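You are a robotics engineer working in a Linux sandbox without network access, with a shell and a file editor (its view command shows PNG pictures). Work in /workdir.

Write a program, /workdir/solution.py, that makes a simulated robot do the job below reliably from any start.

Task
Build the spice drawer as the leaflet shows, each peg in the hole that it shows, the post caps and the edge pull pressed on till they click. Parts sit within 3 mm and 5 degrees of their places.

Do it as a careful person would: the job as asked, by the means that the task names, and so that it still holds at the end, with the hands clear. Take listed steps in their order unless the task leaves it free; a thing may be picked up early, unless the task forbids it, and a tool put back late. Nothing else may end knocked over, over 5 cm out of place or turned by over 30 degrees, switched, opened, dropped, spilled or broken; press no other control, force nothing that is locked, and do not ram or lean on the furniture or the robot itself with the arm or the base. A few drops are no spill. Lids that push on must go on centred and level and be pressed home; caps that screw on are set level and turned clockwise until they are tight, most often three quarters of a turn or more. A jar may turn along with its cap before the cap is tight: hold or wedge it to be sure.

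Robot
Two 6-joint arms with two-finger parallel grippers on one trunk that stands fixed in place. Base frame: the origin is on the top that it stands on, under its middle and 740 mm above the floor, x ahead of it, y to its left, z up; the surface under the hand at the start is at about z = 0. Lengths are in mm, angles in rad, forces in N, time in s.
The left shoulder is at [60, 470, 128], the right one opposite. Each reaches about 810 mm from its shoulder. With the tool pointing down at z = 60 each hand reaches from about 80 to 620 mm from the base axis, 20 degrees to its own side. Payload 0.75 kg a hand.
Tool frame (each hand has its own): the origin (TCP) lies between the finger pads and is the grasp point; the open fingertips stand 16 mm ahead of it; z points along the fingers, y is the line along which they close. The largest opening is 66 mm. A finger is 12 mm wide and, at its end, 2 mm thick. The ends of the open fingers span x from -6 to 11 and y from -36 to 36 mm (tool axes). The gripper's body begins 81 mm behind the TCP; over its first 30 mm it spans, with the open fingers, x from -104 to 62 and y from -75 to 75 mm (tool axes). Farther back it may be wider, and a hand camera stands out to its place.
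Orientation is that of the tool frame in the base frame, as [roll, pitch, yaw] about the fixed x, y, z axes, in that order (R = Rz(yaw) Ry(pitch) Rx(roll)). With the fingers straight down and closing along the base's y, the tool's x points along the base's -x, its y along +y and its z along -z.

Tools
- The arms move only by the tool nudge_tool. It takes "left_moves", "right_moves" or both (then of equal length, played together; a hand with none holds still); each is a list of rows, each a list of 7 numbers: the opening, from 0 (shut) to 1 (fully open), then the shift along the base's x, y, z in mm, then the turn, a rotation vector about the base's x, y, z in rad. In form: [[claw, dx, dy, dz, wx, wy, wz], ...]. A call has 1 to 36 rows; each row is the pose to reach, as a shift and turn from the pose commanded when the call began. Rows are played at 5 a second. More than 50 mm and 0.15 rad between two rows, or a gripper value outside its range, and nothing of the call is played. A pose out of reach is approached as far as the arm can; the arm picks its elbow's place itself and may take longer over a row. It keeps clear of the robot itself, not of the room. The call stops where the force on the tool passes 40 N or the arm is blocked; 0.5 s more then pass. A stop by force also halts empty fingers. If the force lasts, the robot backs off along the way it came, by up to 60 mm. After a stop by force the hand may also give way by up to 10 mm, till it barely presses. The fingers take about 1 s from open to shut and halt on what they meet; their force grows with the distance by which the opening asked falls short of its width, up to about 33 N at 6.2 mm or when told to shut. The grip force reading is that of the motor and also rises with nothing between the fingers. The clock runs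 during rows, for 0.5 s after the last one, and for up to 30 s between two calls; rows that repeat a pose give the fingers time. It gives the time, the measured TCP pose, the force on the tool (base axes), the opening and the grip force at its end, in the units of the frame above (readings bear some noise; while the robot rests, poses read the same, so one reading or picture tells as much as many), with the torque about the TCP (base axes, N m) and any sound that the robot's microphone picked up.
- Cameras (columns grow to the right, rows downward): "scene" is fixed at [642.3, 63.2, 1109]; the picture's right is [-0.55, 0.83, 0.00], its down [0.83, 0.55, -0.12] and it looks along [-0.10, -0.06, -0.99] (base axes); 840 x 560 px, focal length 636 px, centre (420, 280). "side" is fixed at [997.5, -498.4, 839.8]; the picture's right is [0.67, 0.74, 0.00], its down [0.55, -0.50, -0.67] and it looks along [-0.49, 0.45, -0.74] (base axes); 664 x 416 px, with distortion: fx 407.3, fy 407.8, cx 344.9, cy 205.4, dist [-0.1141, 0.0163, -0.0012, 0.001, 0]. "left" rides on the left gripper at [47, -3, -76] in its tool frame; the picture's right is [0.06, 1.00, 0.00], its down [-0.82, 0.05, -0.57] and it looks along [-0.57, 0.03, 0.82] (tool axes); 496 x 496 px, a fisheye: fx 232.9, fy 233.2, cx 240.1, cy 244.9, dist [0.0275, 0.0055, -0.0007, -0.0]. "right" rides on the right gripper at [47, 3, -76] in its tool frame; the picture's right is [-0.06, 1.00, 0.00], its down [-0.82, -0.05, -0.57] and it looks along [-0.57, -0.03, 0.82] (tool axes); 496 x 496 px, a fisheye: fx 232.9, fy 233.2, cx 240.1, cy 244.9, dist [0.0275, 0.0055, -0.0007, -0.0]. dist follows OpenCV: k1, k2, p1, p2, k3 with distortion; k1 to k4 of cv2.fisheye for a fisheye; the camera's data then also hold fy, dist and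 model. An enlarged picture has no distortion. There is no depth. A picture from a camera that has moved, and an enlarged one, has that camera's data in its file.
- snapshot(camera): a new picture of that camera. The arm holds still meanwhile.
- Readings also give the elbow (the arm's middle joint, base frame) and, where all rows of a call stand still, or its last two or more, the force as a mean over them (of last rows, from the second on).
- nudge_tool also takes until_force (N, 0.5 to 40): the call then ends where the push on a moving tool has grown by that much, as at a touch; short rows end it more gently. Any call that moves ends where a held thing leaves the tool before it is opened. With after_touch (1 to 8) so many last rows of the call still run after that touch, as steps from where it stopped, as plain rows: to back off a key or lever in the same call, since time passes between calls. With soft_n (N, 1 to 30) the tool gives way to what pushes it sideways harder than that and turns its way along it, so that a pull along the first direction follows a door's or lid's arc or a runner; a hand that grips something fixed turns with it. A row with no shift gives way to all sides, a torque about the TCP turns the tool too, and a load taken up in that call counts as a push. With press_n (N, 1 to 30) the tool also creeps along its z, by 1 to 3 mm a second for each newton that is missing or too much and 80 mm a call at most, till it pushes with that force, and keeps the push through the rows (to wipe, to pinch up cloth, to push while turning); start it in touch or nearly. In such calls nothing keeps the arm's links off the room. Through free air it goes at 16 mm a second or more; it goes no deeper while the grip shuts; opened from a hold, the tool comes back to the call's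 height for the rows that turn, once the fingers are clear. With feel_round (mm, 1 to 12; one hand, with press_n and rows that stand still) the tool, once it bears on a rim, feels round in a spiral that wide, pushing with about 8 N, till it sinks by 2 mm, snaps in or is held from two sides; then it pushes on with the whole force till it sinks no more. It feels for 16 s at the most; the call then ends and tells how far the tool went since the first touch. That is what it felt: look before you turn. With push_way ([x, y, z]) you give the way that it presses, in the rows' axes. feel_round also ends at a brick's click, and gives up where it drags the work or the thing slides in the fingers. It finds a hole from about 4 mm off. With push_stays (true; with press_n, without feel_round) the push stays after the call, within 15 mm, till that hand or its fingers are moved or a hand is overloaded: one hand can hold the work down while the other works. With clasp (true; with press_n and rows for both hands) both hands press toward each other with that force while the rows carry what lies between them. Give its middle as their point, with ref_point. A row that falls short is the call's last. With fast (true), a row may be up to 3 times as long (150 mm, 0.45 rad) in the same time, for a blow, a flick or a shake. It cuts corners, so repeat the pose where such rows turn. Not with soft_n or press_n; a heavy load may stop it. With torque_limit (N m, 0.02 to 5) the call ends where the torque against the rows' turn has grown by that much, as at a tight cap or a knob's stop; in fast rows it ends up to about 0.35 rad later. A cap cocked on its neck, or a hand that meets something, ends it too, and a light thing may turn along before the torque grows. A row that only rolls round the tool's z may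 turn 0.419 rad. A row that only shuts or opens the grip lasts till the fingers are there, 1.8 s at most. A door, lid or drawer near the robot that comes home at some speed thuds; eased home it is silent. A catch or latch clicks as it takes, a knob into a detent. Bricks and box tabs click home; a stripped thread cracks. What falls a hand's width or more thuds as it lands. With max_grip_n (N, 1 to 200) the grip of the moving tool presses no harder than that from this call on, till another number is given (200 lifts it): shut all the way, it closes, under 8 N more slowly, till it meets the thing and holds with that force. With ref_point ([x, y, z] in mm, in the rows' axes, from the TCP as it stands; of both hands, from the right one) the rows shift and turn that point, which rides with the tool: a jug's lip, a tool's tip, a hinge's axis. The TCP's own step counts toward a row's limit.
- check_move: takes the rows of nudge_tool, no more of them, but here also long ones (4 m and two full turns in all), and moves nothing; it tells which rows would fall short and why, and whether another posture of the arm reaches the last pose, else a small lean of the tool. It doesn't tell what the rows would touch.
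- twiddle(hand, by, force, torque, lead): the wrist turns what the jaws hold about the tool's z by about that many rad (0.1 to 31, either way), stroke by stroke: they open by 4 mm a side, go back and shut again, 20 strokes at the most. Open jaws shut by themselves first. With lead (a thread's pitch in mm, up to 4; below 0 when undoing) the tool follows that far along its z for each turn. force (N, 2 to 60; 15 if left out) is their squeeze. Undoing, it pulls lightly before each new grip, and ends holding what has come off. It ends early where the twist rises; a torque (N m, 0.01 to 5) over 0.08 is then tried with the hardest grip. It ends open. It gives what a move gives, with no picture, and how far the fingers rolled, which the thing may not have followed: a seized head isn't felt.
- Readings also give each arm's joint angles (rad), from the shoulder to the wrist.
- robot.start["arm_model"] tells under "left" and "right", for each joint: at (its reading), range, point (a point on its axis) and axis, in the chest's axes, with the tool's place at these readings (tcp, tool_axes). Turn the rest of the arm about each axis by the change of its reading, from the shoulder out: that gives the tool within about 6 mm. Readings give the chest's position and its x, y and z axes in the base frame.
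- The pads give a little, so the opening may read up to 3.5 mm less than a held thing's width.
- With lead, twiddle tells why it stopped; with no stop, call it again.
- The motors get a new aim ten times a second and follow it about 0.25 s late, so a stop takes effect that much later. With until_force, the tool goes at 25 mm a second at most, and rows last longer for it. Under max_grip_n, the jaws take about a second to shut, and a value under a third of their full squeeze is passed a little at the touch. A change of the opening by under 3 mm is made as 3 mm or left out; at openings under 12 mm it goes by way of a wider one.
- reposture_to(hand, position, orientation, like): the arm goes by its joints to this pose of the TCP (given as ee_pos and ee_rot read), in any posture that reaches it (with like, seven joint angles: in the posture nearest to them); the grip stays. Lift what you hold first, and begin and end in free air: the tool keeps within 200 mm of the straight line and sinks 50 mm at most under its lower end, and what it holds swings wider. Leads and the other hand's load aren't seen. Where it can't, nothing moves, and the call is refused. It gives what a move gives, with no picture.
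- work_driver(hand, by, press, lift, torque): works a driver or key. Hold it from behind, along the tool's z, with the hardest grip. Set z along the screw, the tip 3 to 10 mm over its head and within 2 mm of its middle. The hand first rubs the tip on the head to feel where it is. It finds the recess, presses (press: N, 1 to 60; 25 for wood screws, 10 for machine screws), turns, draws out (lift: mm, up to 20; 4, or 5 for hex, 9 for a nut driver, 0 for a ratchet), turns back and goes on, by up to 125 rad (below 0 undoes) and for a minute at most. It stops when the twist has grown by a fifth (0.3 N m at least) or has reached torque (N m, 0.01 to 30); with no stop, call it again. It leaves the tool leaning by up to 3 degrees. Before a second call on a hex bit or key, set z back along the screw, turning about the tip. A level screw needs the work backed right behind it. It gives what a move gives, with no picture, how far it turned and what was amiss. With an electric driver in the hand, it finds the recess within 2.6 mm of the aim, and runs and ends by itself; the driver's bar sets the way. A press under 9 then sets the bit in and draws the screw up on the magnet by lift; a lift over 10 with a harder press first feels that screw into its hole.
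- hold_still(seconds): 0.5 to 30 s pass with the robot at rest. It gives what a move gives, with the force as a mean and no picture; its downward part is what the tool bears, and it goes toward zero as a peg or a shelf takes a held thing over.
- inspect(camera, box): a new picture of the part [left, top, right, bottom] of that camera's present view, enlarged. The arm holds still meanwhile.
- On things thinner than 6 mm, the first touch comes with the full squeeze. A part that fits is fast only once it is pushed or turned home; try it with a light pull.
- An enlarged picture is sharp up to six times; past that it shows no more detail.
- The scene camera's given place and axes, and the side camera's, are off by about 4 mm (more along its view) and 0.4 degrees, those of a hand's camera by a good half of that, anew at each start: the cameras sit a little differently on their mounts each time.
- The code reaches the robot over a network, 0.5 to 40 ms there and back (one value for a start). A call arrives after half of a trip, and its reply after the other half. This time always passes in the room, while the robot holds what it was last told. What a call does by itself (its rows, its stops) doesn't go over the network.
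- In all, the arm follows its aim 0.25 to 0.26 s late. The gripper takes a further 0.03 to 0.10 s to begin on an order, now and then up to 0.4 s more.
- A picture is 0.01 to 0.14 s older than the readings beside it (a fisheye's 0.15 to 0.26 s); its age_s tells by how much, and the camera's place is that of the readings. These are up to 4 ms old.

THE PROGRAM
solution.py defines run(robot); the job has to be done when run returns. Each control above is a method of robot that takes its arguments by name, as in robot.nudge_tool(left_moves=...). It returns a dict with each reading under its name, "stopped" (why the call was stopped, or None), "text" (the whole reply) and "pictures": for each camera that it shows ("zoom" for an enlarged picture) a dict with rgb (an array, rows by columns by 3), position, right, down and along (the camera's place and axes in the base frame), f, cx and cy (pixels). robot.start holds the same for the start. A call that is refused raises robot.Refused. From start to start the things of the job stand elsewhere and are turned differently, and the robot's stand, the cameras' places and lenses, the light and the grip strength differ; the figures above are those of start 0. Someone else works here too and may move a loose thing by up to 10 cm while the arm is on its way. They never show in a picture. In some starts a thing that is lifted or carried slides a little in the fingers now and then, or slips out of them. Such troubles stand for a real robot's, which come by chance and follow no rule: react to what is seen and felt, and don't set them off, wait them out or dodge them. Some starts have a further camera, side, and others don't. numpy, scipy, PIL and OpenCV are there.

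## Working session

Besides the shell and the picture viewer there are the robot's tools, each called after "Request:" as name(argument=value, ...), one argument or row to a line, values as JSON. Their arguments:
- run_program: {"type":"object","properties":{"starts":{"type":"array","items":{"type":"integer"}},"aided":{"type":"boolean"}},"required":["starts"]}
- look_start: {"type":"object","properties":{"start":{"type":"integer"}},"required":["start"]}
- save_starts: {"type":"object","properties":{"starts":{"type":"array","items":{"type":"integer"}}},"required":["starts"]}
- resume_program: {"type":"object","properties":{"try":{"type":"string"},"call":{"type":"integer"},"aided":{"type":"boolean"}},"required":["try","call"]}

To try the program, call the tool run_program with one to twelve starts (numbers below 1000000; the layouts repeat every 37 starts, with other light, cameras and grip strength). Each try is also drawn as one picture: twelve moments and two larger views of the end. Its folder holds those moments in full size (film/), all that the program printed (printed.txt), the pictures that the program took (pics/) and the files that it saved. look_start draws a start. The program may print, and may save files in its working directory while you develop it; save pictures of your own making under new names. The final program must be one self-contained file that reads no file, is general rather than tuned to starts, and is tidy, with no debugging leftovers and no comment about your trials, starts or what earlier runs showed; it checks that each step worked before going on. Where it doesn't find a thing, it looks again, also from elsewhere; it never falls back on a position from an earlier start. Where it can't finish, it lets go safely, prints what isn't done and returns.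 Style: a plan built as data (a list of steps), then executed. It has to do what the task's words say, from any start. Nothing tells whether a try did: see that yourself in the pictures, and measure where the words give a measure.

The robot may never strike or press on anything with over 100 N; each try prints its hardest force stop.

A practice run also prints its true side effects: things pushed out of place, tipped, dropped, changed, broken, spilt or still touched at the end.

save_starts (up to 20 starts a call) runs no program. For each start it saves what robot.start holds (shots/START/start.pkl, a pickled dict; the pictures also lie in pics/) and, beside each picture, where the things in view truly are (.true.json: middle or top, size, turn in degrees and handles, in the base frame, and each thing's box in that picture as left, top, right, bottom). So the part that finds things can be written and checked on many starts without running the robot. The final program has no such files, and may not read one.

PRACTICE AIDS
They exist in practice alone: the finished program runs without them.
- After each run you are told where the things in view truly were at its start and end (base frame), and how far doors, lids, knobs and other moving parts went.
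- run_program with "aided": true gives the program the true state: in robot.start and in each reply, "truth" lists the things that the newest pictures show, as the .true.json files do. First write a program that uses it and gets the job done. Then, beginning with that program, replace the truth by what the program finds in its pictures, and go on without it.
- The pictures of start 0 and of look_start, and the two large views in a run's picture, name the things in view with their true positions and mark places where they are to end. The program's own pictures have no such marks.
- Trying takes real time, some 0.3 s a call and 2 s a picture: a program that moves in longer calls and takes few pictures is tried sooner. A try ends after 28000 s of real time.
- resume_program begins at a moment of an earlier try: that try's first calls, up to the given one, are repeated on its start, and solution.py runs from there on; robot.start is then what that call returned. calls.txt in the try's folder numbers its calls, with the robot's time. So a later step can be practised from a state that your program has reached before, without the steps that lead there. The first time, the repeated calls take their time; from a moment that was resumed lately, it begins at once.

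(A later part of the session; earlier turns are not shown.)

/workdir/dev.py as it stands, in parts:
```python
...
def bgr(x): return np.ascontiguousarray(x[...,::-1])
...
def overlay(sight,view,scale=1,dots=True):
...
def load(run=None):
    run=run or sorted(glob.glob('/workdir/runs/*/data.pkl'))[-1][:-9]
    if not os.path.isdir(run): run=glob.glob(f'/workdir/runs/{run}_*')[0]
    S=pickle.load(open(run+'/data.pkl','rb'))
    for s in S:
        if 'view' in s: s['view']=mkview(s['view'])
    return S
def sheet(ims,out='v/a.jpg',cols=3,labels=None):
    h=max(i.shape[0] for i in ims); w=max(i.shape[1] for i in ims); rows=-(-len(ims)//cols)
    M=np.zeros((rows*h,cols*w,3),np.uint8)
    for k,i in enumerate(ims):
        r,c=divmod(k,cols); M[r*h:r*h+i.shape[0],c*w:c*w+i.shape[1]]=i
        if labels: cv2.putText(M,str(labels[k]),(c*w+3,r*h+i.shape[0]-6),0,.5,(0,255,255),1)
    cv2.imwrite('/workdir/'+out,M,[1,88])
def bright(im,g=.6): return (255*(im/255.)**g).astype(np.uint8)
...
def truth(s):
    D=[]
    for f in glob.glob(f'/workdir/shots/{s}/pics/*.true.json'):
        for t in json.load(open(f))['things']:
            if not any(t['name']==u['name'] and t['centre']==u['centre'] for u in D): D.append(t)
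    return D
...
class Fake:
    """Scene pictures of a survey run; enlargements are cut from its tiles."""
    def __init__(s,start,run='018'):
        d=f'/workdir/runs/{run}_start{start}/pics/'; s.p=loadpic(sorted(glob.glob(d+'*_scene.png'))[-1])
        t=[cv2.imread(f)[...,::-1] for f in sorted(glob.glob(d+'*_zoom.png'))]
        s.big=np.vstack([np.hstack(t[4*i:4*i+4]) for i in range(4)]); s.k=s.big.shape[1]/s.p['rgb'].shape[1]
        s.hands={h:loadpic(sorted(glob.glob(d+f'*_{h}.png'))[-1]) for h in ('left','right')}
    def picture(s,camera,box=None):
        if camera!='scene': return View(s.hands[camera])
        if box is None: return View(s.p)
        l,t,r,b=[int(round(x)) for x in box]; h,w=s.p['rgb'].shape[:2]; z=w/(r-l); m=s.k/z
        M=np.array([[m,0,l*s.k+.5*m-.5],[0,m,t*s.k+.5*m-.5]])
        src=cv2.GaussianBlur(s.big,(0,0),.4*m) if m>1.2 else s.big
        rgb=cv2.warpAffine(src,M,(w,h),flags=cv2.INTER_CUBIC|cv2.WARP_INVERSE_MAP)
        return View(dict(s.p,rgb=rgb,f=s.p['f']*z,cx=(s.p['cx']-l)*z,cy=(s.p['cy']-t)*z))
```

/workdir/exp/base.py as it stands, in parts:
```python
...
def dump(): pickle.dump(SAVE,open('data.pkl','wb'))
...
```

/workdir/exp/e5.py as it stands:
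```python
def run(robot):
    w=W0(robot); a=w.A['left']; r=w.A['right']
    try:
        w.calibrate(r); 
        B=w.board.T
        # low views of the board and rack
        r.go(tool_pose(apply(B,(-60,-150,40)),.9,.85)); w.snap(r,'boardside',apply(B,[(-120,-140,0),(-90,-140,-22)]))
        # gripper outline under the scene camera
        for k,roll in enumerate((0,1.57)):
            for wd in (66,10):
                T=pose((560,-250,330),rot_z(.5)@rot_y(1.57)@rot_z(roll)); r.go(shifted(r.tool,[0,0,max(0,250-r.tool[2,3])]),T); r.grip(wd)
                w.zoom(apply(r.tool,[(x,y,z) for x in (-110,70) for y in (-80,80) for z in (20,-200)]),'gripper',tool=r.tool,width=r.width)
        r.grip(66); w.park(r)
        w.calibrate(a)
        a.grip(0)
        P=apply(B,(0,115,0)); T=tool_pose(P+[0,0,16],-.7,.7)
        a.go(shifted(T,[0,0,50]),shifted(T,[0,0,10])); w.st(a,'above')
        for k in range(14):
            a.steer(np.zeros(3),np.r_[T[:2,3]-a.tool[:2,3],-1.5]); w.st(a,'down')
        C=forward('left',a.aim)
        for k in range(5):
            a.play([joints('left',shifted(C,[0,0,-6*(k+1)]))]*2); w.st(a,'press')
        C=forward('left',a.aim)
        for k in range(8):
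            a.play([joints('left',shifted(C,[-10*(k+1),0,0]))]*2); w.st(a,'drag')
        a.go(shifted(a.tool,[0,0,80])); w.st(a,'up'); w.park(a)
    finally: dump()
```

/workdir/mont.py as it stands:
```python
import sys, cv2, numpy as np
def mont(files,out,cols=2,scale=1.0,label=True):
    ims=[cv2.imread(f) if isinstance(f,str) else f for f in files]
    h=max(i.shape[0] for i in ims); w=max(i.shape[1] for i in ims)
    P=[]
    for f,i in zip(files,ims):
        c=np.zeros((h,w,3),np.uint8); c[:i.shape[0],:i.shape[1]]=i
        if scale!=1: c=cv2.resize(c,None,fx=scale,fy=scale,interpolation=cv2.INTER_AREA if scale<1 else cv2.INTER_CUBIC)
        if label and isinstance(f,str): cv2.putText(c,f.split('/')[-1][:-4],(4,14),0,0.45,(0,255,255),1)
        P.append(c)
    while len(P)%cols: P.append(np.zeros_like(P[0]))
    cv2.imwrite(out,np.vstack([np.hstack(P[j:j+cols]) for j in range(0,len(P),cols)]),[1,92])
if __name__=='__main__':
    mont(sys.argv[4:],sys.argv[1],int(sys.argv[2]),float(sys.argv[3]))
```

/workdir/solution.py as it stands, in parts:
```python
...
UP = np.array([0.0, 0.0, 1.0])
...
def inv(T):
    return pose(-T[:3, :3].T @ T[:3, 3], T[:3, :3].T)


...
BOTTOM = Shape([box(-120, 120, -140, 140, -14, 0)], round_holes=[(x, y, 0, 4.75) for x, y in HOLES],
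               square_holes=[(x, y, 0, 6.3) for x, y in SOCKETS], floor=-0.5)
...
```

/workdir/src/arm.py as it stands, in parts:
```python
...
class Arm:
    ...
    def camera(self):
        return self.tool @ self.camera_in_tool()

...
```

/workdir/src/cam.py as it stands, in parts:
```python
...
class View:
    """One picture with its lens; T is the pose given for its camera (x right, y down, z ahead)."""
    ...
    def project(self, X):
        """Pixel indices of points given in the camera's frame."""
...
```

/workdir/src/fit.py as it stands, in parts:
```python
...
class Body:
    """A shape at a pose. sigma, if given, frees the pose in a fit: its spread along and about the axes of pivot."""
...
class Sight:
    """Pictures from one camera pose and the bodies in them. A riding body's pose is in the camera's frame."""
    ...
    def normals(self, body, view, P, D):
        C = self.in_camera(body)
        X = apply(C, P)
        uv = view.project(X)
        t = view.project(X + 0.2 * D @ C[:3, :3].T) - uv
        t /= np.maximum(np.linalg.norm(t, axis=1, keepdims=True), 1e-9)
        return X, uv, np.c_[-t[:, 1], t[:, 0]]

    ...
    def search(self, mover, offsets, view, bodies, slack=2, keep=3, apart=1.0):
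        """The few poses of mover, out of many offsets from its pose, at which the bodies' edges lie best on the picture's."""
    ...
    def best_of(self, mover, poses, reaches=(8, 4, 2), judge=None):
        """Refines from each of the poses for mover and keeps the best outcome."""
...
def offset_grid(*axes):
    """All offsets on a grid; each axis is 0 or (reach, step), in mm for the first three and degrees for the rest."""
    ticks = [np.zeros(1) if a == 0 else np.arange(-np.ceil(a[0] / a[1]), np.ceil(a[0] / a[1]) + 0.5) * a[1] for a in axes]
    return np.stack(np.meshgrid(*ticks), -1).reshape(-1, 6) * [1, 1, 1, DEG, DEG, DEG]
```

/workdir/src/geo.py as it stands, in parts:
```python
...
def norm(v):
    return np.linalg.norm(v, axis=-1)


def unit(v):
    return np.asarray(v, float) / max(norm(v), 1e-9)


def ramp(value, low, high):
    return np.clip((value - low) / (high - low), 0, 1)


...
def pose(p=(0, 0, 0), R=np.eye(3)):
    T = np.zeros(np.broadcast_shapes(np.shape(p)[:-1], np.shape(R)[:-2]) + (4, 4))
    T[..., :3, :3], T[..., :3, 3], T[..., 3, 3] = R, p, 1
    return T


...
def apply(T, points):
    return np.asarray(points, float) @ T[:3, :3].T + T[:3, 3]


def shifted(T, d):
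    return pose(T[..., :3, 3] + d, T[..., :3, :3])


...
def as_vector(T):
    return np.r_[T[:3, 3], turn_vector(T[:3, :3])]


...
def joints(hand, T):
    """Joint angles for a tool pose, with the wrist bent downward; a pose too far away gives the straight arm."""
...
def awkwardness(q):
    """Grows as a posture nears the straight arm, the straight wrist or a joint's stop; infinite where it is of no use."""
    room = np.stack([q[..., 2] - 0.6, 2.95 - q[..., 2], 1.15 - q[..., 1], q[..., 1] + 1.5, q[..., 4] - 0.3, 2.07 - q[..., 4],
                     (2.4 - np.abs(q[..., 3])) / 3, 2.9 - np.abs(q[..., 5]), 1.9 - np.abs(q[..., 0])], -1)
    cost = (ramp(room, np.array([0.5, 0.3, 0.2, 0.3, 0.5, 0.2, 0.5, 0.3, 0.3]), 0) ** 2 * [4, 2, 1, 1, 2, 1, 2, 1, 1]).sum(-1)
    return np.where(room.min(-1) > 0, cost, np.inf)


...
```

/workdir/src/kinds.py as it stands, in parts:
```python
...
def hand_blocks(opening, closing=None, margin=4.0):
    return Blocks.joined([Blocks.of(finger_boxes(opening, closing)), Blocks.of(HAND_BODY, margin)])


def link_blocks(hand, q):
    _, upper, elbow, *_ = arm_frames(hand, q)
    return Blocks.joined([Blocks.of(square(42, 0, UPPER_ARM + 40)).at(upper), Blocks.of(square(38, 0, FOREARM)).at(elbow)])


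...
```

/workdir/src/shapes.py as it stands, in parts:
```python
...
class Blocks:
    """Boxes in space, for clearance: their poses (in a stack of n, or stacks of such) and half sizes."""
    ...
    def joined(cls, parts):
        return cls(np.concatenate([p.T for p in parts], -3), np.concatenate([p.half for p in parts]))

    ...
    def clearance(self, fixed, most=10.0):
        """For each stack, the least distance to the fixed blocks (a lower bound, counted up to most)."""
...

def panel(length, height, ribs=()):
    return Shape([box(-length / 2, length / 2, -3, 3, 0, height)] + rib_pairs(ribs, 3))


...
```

```bash
cd /workdir && cat > src/plan.py <<'E'


# ---------------------------------------------------------------- choosing grips

PICK_SPREAD, RELEASE_SPREAD, STAND_OFF = 20.0, 9.0, 45.0


def stations(tools, rise):
    """Where the tool has to get to for a grip: at the part, backed off from it, and lifted with it."""
    return [tools, tools @ at(0, 0, -STAND_OFF), shifted(tools, UP * rise)]


def reach_cost(hand, tools, rise):
    return np.max([awkwardness(joints(hand, T)) for T in stations(tools, rise)], 0)


def tightness(tools, widths, spread, obstacles):
    """A cost for how near the hand comes to the obstacles on its way to a grip; infinite if it touches."""
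    room = np.zeros(len(tools))
    for width in np.unique(widths):
        hand, some = hand_blocks(min(66, width + spread), width), np.flatnonzero(widths == width)
        room[some] = 8.0
        for back in (0, 0.4, 1):
            some = some[room[some] > 0]
            if len(some):
                room[some] = np.minimum(room[some], hand.at(tools[some] @ at(0, 0, -back * STAND_OFF)).clearance(obstacles, 8.0))
    return np.where(room > 1.0, 1.5 * ramp(room, 8, 1) ** 2, np.inf)


def grip_costs(hand, kind, T, rise, spread, obstacles):
    """For each grip on a part at T, its cost, and the turn of the part at which it is least."""
    G, widths, weakness = kind.grips
    tools = T @ kind.turns[:, None] @ G
    cost = reach_cost(hand, tools, rise) + weakness
    k, i = np.nonzero(np.isfinite(cost))
    if len(k):
        cost[k, i] += tightness(tools[k, i], widths[i], spread, obstacles)
        k, i = np.nonzero(np.isfinite(cost))
    if len(k):
        cost[k, i] += np.where(link_blocks(hand, joints(hand, tools[k, i])).clearance(obstacles) > 5, 0, np.inf)
    return cost.min(0), cost.argmin(0)
E
cat > /tmp/a.py <<'E'
from dev import *
import time
steps=[(PEG_KIND,at(x,y),20) for x,y in [(-66,64),(-22,30),(22,98),(66,30)]]
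corners=[(-108,128,180),(-108,-128,-90),(108,128,90),(108,-128,0)]
steps+=[(POST_KIND,at(x,y,0,a),22) for x,y,a in corners]
steps+=[(RIBBED_KIND,at(0,-128),95),(PLAIN_KIND,at(0,128),95),(FRONT_KIND,at(108,0,0,90),95),(BACK_KIND,at(-108,0,0,-90),95),(LONG_KIND,at(-2.5,0,0,180),85),(SHORT_KIND,at(-35,-64,0,90),85),(SHORT_KIND,at(35,-64,0,90),85)]
steps+=[(CAP_KIND,at(x,y,80),20) for x,y,a in corners]+[(PULL_KIND,at(108,0,67.5),22)]
built=[BOTTOM.blocks]; free=[]
t=time.time()
for k,T,r in steps:
    G,w,c=k.grips; tools=(T@k.turns[:,None]@G).reshape(-1,4,4); w=np.tile(w,len(k.turns)); c=np.tile(c,len(k.turns))
    m=tools[:,2,2]<-.2; tools,w,c=tools[m],w[m],c[m]
    c=c+tightness(tools,w,RELEASE_SPREAD,Blocks.joined(built)); m=np.isfinite(c); free.append((tools[m],c[m])); built.append(k.shape.blocks.at(T))
    print(k.name,m.sum(),'max pitch',np.arccos(-tools[m][:,2,2].max()).round(2),end='; ')
print(time.time()-t)
pickle.dump(free,open('/tmp/free.pkl','wb'))
def costs(B): return np.array([[(reach_cost(h,B@f,r)+c).min() for h in SIDE] for (f,c),(k,T,r) in zip(free,steps)])
for x,y,a in [(489,-21,0),(450,0,0),(450,0,-15),(450,-30,-15),(470,0,-20),(500,0,-20),(500,0,20),(500,-30,-25),(430,0,-10),(538,0,0)]:
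    C=costs(at(x,y,22,a)); print((x,y,a),' '.join('%s%.1f'%('LR'[c.argmin()],c.min()) for c in C))
for s in range(37):
    D=truth(s); b=[d for d in D if d['name']=='drawer bottom'][0]; p=[d for d in D if d['name']=='plain side panel']; po=[d for d in D if d['name']=='corner post']
    print(s,b['centre'][:2],b['yaw']-90,p and p[0]['centre'][:2],np.mean([d['centre'][:2] for d in po],0).round(),len(po),end=' | ' if s%2==0 else '\n')
E
./py /tmp/a.py
```

```text
peg 3910 max pitch 1.31; peg 2794 max pitch 1.31; peg 3536 max pitch 1.31; peg 3288 max pitch 1.31; post 421 max pitch 1.31; post 477 max pitch 1.31; post 440 max pitch 1.31; post 468 max pitch 1.31; ribbed side panel 476 max pitch 1.05; plain side panel 1552 max pitch 1.05; oak front panel 763 max pitch 0.92; back panel 836 max pitch 0.92; long divider 168 max pitch 0.65; short divider 792 max pitch 0.79; short divider 798 max pitch 0.79; cap 4700 max pitch 1.31; cap 4700 max pitch 1.31; cap 4492 max pitch 1.31; cap 4492 max pitch 1.31; edge pull 564 max pitch 0.79; 4.185150861740112
(489, -21, 0) L0.0 R0.0 L0.0 R0.3 L0.0 R0.0 L0.0 R0.0 R0.1 L0.1 Linf R0.2 R1.5 R0.0 R0.2 L1.3 R1.3 L1.7 R1.4 Linf
(450, 0, 0) L0.0 R0.0 L0.0 L0.0 L0.0 R0.0 L0.0 R0.0 R0.1 L0.1 L3.7 L0.2 L1.5 R0.0 R0.1 L1.3 R1.3 L1.2 R1.2 Linf
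(450, 0, -15) L0.0 L0.0 L0.0 R0.1 L0.0 L0.0 L0.1 R0.0 R0.1 L0.1 R0.8 L0.2 L1.1 R0.0 R0.0 L1.2 R1.2 L1.9 R1.3 R2.2
(450, -30, -15) L0.0 R0.0 L0.0 R0.0 L0.0 R0.0 L0.3 R0.0 R0.1 L0.1 R0.8 L0.2 L1.4 R0.0 R0.0 L1.2 R1.2 L1.9 R1.3 R1.4
(470, 0, -20) L0.0 R0.0 L0.0 R0.2 L0.0 L0.0 L0.6 R0.0 R0.1 L0.1 R0.8 L0.2 L1.1 R0.0 R0.0 L1.2 R1.2 L2.0 R1.3 R2.4
(500, 0, -20) L0.0 R0.1 L0.0 R0.5 L0.0 R0.0 L1.0 R0.0 R0.1 L0.2 R1.0 L0.3 L1.3 R0.0 R0.0 L1.2 R1.2 L2.6 R1.3 R5.1
(500, 0, 20) L0.0 R0.0 L0.0 L0.0 L0.0 R0.0 L0.0 R0.8 R0.1 L0.1 L1.0 R0.3 R1.3 R1.0 Linf L1.2 R1.2 L1.3 R2.6 L5.1
(500, -30, -25) L0.0 R0.0 L0.1 R0.2 L0.0 R0.0 L2.6 R0.0 R0.1 L0.3 R0.8 R0.2 L1.5 R0.0 R0.0 L1.2 R1.2 L3.4 R1.4 R2.0
(430, 0, -10) L0.0 L0.0 L0.0 L0.0 L0.0 R0.0 L0.0 R0.0 R0.1 L0.1 R0.8 L0.2 L1.1 R0.0 R0.0 L1.3 R1.2 L1.6 R1.3 R2.2
(538, 0, 0) L0.0 R0.2 L0.0 L0.9 L0.0 R0.0 L0.6 R0.2 R0.2 L0.1 Linf L0.3 Linf R0.2 Linf L1.3 R1.3 L1.9 R1.9 Linf
0 [489.0, -21.0] -1.0 [525.0, -335.0] [401. 278.] 4 | 1 [512.0, -37.0] 3.0 [525.0, -335.0] [410. 275.] 4
2 [504.0, 0.0] 4.0 [525.0, -335.0] [410. 275.] 4 | 3 [503.0, 19.0] 1.0 [525.0, -285.0] [407. 330.] 4
4 [530.0, -11.0] -8.0 [525.0, -335.0] [410. 275.] 4 | 5 [499.0, -16.0] 3.0 [525.0, -335.0] [408. 280.] 4
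6 [535.0, -14.0] 9.0 [525.0, -335.0] [410. 275.] 4 | 7 [520.0, -22.0] 1.0 [525.0, -335.0] [408. 285.] 4
8 [487.0, -64.0] 3.0 [525.0, -385.0] [410. 225.] 4 | 9 [524.0, -83.0] 5.0 [525.0, -385.0] [410. 225.] 4
10 [516.0, -38.0] -2.0 [525.0, -335.0] [410. 275.] 4 | 11 [479.0, -62.0] 1.0 [525.0, -385.0] [408. 228.] 4
12 [499.0, -3.0] 0.0 [525.0, -335.0] [410. 275.] 4 | 13 [481.0, -38.0] -2.0 [525.0, -335.0] [410. 275.] 4
14 [493.0, -1.0] 2.0 [525.0, -335.0] [406. 281.] 4 | 15 [450.0, -88.0] 1.0 [475.0, -385.0] [360. 225.] 4
16 [490.0, -52.0] -1.0 [525.0, -385.0] [410. 225.] 4 | 17 [493.0, -23.0] 7.0 [525.0, -335.0] [410. 275.] 4
18 [478.0, -45.0] -2.0 [525.0, -335.0] [410. 275.] 4 | 19 [498.0, -59.0] -4.0 [525.0, -385.0] [410. 225.] 4
20 [532.0, -59.0] -9.0 [525.0, -385.0] [410. 225.] 4 | 21 [453.0, -67.0] -6.0 [475.0, -385.0] [351. 236.] 4
22 [452.0, -69.0] 1.0 [475.0, -385.0] [360. 225.] 4 | 23 [477.0, -12.0] 4.0 [525.0, -335.0] [406. 280.] 4
24 [487.0, -64.0] 5.0 [525.0, -385.0] [410. 225.] 4 | 25 [461.0, -82.0] -4.0 [475.0, -385.0] [360. 225.] 4
26 [538.0, -14.0] -4.0 [525.0, -335.0] [410. 275.] 4 | 27 [525.0, 48.0] -3.0 [525.0, -285.0] [410. 325.] 4
28 [490.0, 1.0] -3.0 [525.0, -335.0] [403. 286.] 4 | 29 [478.0, -14.0] -7.0 [525.0, -335.0] [410. 275.] 4
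30 [486.0, -59.0] -2.0 [525.0, -385.0] [406. 225.] 4 | 31 [500.0, -70.0] 0.0 [525.0, -385.0] [410. 225.] 4
32 [500.0, -38.0] -1.0 [525.0, -335.0] [410. 275.] 4 | 33 [480.0, -31.0] -1.0 [525.0, -335.0] [408. 273.] 4
34 [488.0, -78.0] 3.0 [525.0, -385.0] [410. 225.] 4 | 35 [491.0, 61.0] -1.0 [525.0, -235.0] [410. 375.] 4
36 [496.0, -40.0] 2.0 [525.0, -335.0] [402. 272.] 4 | 
```

```bash
cd /workdir && cat > /tmp/a.py <<'E'
from dev import *
S=load('017')
print([(i,s['tag'],s.get('width')) for i,s in enumerate(S) if 'view' in s][:14])
ims=[]
def draw(v,K,w,sc=1):
    im=cv2.resize(bright(bgr(v.rgb),.5),None,fx=sc,fy=sc,interpolation=cv2.INTER_CUBIC)
    t=np.arange(0,70,1.5)
    for s in (-1,1):
        for x in (-6-.145*t,6+.3*t):
            for y,c in ((w/2+0*t,(0,255,0)),(w/2+np.minimum(2.5+.33*t,26),(255,0,255))):
                for p in v.project(apply(K,np.c_[x,s*y,16-t])):
                    cv2.circle(im,tuple(np.round((p+.5)*sc-.5).astype(int)),1,c,-1)
    return im
h=[s for s in S if s['tag']=='handz'][0]; h0=[s for s in S if s['tag']=='hand'][0]; c=[s for s in S if s['tag']=='cal'][1]
ims=[draw(h['view'],h['K'],h['width']+1.6,1.6),draw(h0['view'],h['K'],h['width']+1.6,1.6),draw(c['view'],h['K'],66,1.6)]
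ims+=[cv2.resize(bright(bgr(x['view'].rgb),.45),None,fx=1.6,fy=1.6,interpolation=cv2.INTER_CUBIC) for x in (h,)]
sheet(ims,cols=2)
E
./py /tmp/a.py
```

```text
[(0, 'cal', 65.9), (1, 'cal', 65.9), (2, 'cal', 65.9), (3, 'cal', 65.9), (5, 'hand', 16.4), (6, 'handz', 16.4), (7, 'loc', 16.4), (8, 'locz', 16.4), (9, 'hand', 16.4), (10, 'handz', 16.4), (11, 'touch', 16.4), (12, 'touchz', 16.4), (14, 'hand', 16.4), (15, 'handz', 16.4)]
```

View /workdir/v/a.jpg

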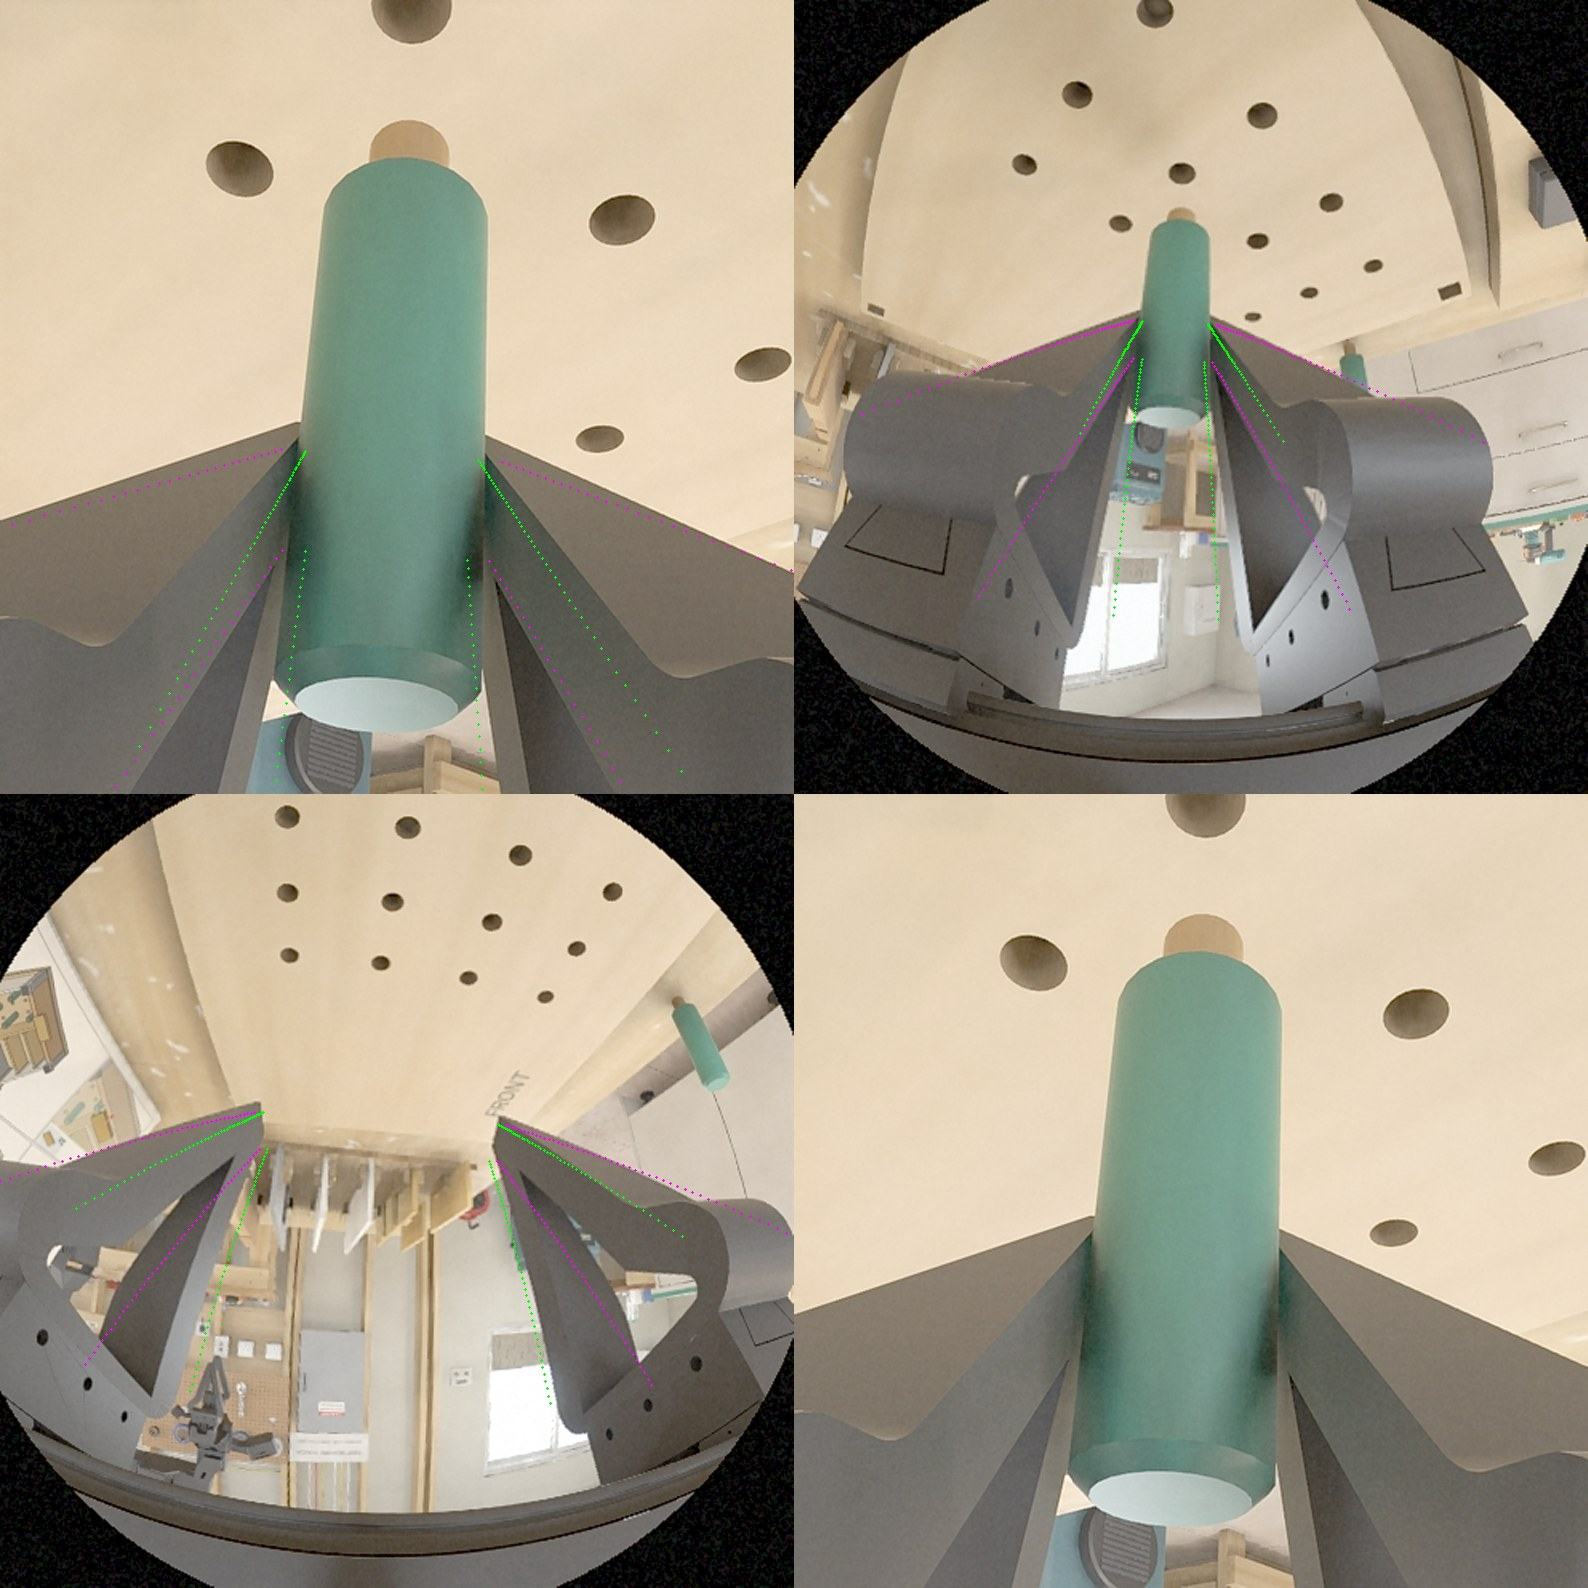

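```bash
cd /workdir && python3 - <<'E'
s=open('/workdir/src/shapes.py').read()
s=s.replace('''def panel(length''','''class Lines:
    """Straight edges that hide nothing."""

    def __init__(self, segments):
        self.points = np.vstack([np.linspace(a, b, int(norm(np.subtract(b, a)) / 0.5)) for a, b in segments])
        self.directions = np.vstack([np.tile(unit(np.subtract(b, a)), (int(norm(np.subtract(b, a)) / 0.5), 1)) for a, b in segments])

    def edges(self, eye):
        return self.points, self.directions, np.full(len(self.points), 0.5)

    def hides(self, eye, P):
        return np.zeros(len(P), bool)


def panel(length''')
open('/workdir/src/shapes.py','w').write(s)
E
cat > /tmp/a.py <<'E'
from dev import *
def make(x1,x1b,x2,x2b,zt,zt2,w=66):
    h=w/2
    return Lines([seg for s in (-1,1) for seg in [((x1,s*(h+2.8),15),(x1b,s*(h+12.4),-14)),((x2,s*h,13),(x2b,s*h,-30)),((-4,s*h,zt),(5,s*h,zt2))]])
p=np.array([7.3,15.5,-6.4,-12.6,16,16]); sights=[]
for s in range(37):
    st=pickle.load(open(f'shots/{s}/start.pkl','rb'))
    for h in SIDE:
        v=View(st['pictures'][h]); T=pose(st[h+'_ee_pos'],Rotation.from_euler('xyz',st[h+'_ee_rot']).as_matrix())
        M=inv(T)@v.T; c=Body(None,M,[2.3,2.3,2.3,.23,.23,.23]); b=Body(make(*p),SAME); sights.append((Sight([v],c,[b]),b,M))
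print(as_vector(sights[0][2]),as_vector(sights[2][2]),as_vector(sights[4][2]))
def fitall(p,search):
    sh=make(*p); D=[]
    for S,b,M in sights:
        b.shape=sh; now=S.camera.T; S.camera.T=M.copy()
        S.best_of(S.camera,S.search(S.camera,offset_grid((6,.7),(6,.7),(6,1.5),0,0,0),S.views[0],[b],slack=1,keep=3) if search else [now],(4,3,2))
        D.append(np.r_[S.camera.T[:3,3]-M[:3,3],b.score])
    D=np.array(D); print('mean',D.mean(0),'median',np.median(D,0),'sd',D.std(0)); return D
def score(p):
    sh=make(*p); tot=0
    for S,b,M in sights:
        P,D,_=sh.edges(None); P,D=P[::3],D[::3]; v=S.views[0]
        pl,st=S.steps(v,*S.normals(b,v,P,D)[1:],3); tot+=(np.clip(st/.15,0,1)*np.exp(-(pl/1.2)**2)).max(1).mean()
    return tot/len(sights)
for it in range(4):
    D=fitall(p,True); m=np.median(D[:,:3],0)
    for S,b,M in sights: S.camera.T=shifted(S.camera.T,-m*[1,0,1])
    p+=-np.array([m[0]]*4+[m[2]]*2)
    for k in range(6):
        ds=np.arange(-6,7)*.4/(1+it); p[k]+=ds[np.argmax([score(p+np.eye(6)[k]*d) for d in ds])]
    print(p,score(p))
D=fitall(p,True)
sheet([bright(overlay(S,S.views[0],2),.6)[330:760] for S,b,M in sights[:8]],cols=2)
E
./py /tmp/a.py
```

```text
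[ 46.55  -2.82 -75.5   -0.49  -0.46   1.46] [ 46.55  -2.48 -75.6   -0.49  -0.46   1.46] [ 46.59  -3.02 -75.57  -0.49  -0.46   1.46]
mean [-2.68  0.19  4.06  0.67] median [-2.41  0.43  4.29  0.67] sd [1.89 1.37 2.17 0.05]
[ 8.11 15.91 -1.99 -9.79  9.71 12.51] 0.6710704780645343
mean [-0.13  0.25  1.27  0.78] median [0.01 0.43 1.34 0.78] sd [1.71 1.4  1.69 0.02]
[ 7.7  15.1  -1.8  -9.4   7.37 11.57] 0.7898366476558696
mean [-0.13  0.25 -0.36  0.82] median [ 0.    0.43 -0.27  0.83] sd [1.71 1.4  1.72 0.02]
[ 7.96 14.96 -2.07 -9.27  7.51 11.58] 0.8477002316237934
mean [-0.11  0.25 -0.18  0.85] median [-0.    0.42 -0.07  0.85] sd [1.7  1.4  1.76 0.02]
[ 8.06 14.86 -2.07 -9.27  7.38 11.15] 0.8612660272355857
mean [-0.13  0.25 -0.21  0.86] median [-0.02  0.42 -0.11  0.86] sd [1.7  1.39 1.76 0.02]
```

View /workdir/v/a.jpg

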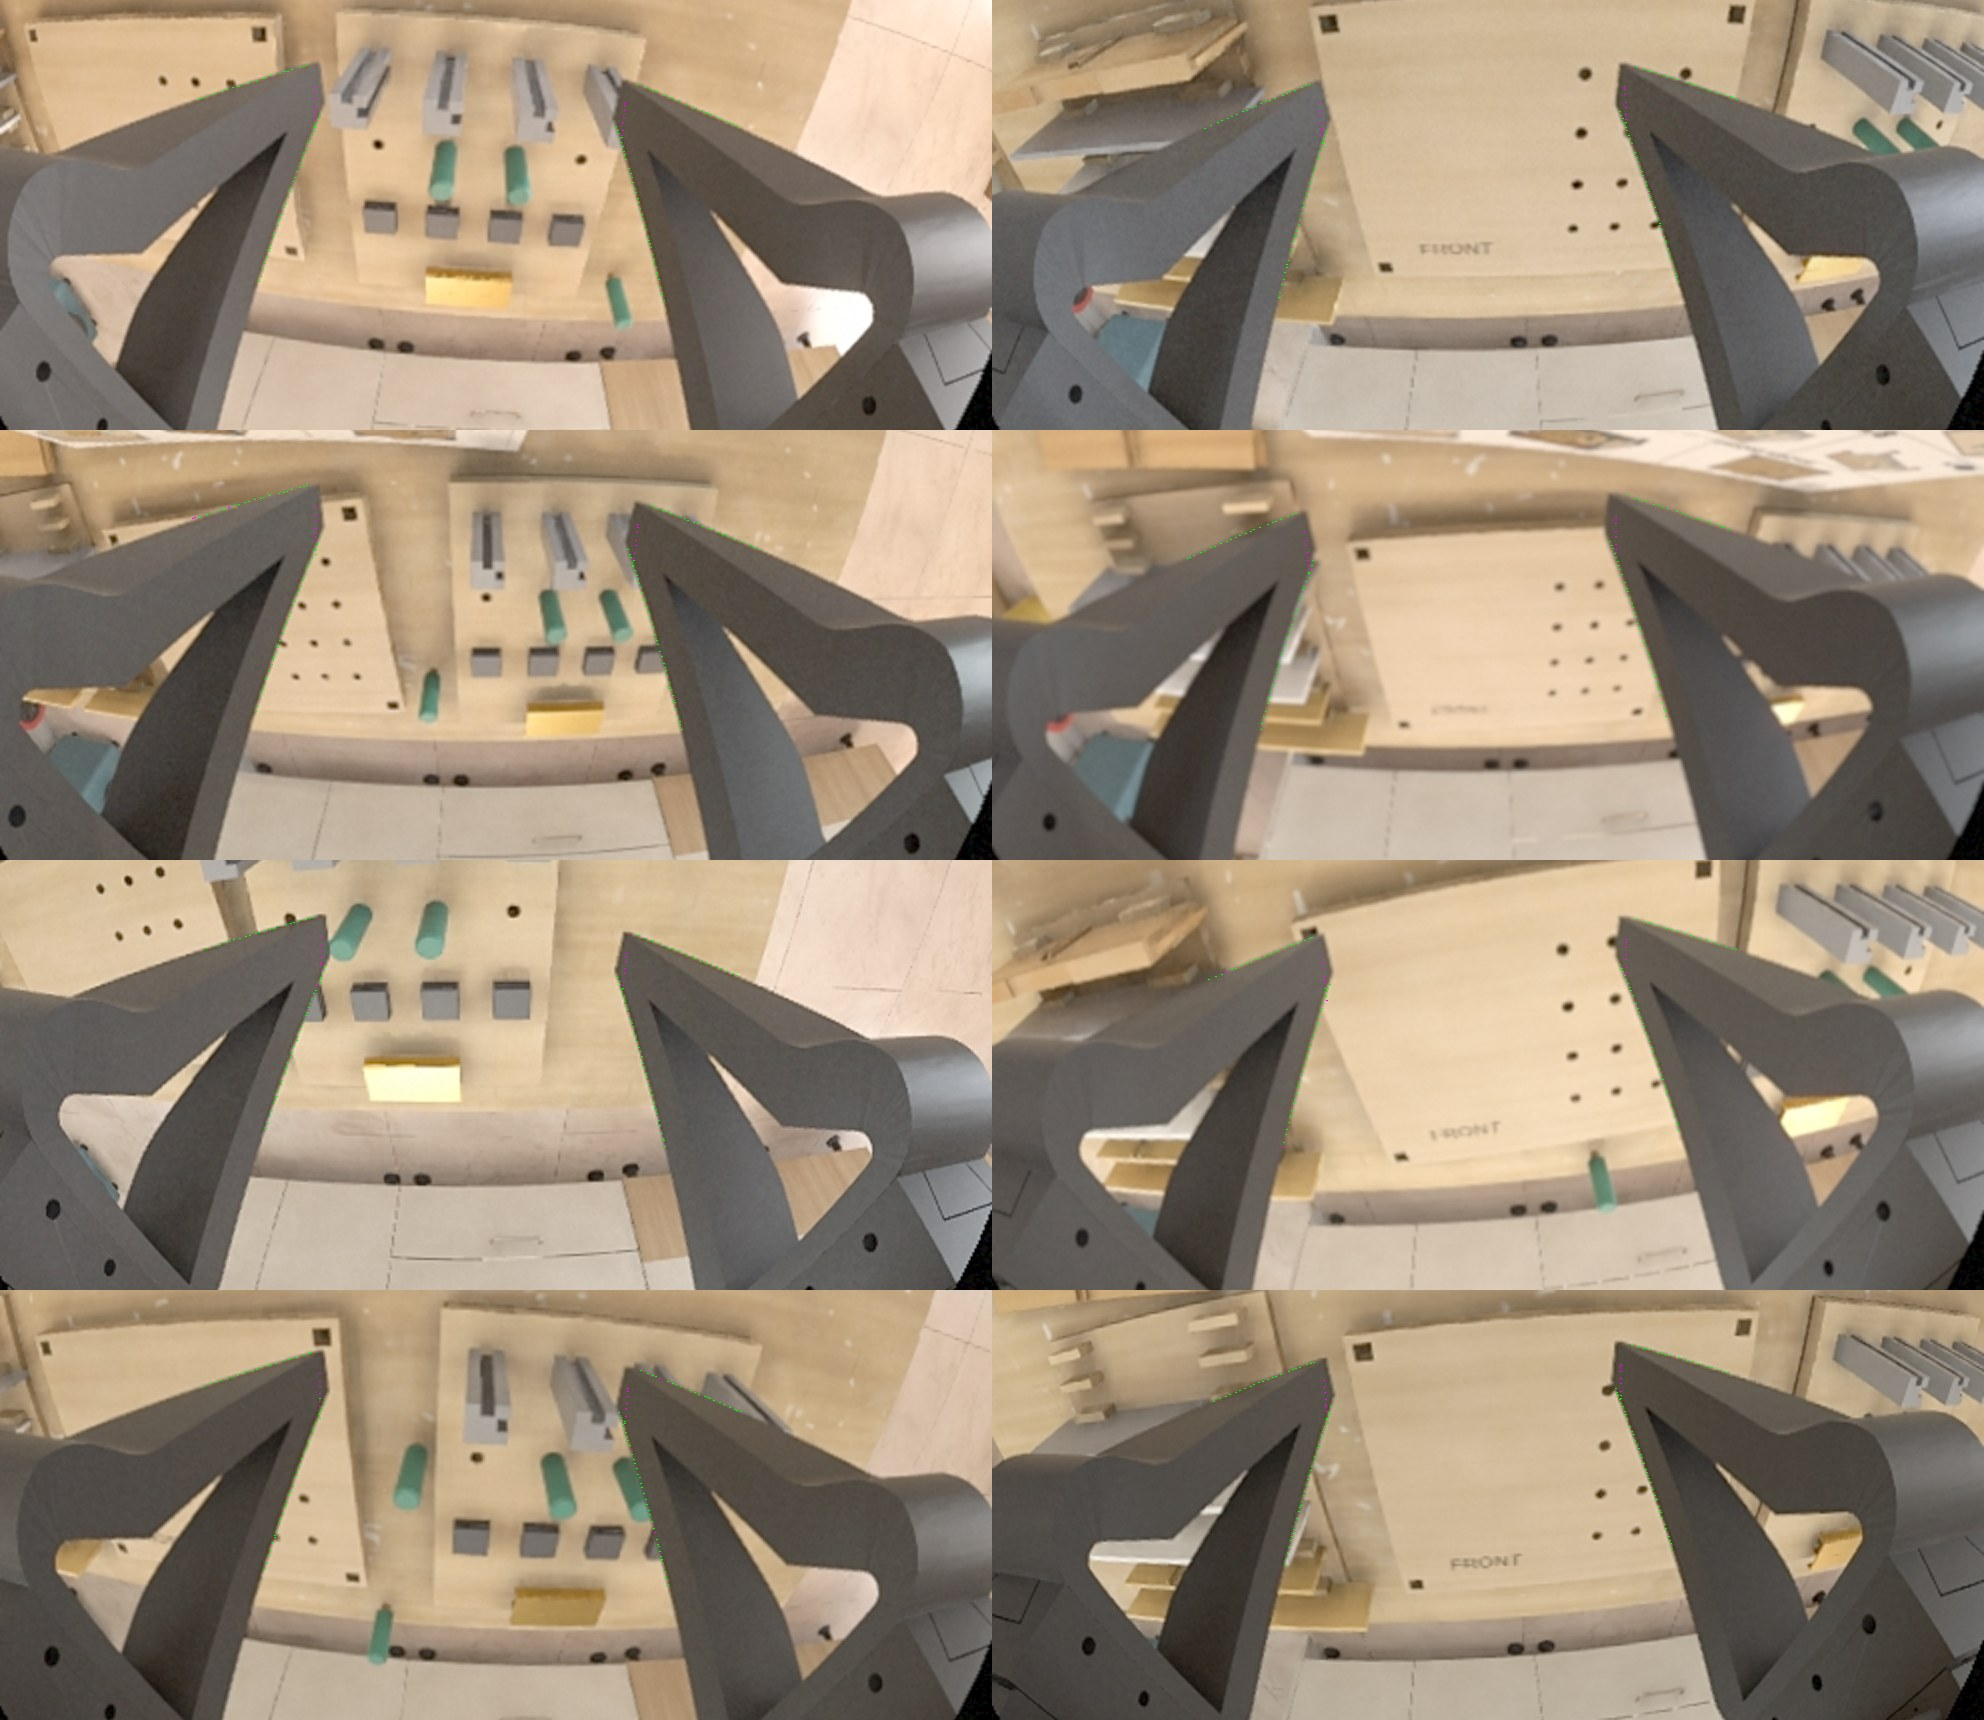

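```bash
cd /workdir && python3 - <<'E'
s=open('/tmp/a.py').read()
a=s.index('def make'); b=s.index('sights=[]')
s=s[:a]+'''def make(x1,x1b,x2,x2b,h,h2):
    return Lines([seg for s in (-1,1) for seg in [((x1,s*(h+2.3),15),(x1b,s*(h+11.9),-14)),((x2,s*h,14),(x2b,s*h,-30)),((-4,s*h,16),(5,s*h2,16))]])
p=np.array([8.4,16,-6.0,-11,34.3,34.3]); '''+s[b:]
s=s.replace("p+=-np.array([m[0]]*4+[m[2]]*2)","").replace("shifted(S.camera.T,-m*[1,0,1])","shifted(S.camera.T,-m*[1,0,1])").replace("range(4):\n    D","range(5):\n    D").replace("[330:760] for S,b,M in sights[:8]","[370:600,200:800] for S,b,M in sights[:6]")
s=s.replace("    for k in range(6):","    for k in list(range(6))*2:")
open('/tmp/a.py','w').write(s)
E
./py /tmp/a.py
```

```text
[ 46.55  -2.82 -75.5   -0.49  -0.46   1.46] [ 46.55  -2.48 -75.6   -0.49  -0.46   1.46] [ 46.59  -3.02 -75.57  -0.49  -0.46   1.46]
mean [0.31 0.24 1.27 0.69] median [0.3  0.41 1.36 0.69] sd [1.66 1.41 1.4  0.04]
[  8.   14.8  -4.8 -11.4  34.3  32.3] 0.8304693731190083
mean [ 0.01  0.25 -0.11  0.91] median [0.12 0.48 0.01 0.92] sd [1.73 1.44 1.75 0.03]
[  8.   14.6  -4.6 -11.8  34.3  32.5] 0.8993699711518052
mean [-0.17  0.25 -0.03  0.93] median [-0.04  0.5   0.07  0.94] sd [1.74 1.43 1.81 0.03]
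[  8.    14.6   -4.47 -11.8   34.3   32.5 ] 0.9071484418541385
mean [-0.14  0.25 -0.12  0.94] median [-0.01  0.5  -0.03  0.94] sd [1.74 1.43 1.82 0.03]
[  8.    14.6   -4.37 -11.8   34.3   32.6 ] 0.9074847661007791
mean [-0.12  0.25 -0.2   0.94] median [ 0.01  0.5  -0.11  0.95] sd [1.74 1.43 1.82 0.03]
[  8.    14.68  -4.37 -11.8   34.3   32.52] 0.9088038325584873
mean [-0.1   0.25 -0.11  0.94] median [ 0.03  0.49 -0.02  0.95] sd [1.74 1.43 1.82 0.03]
```

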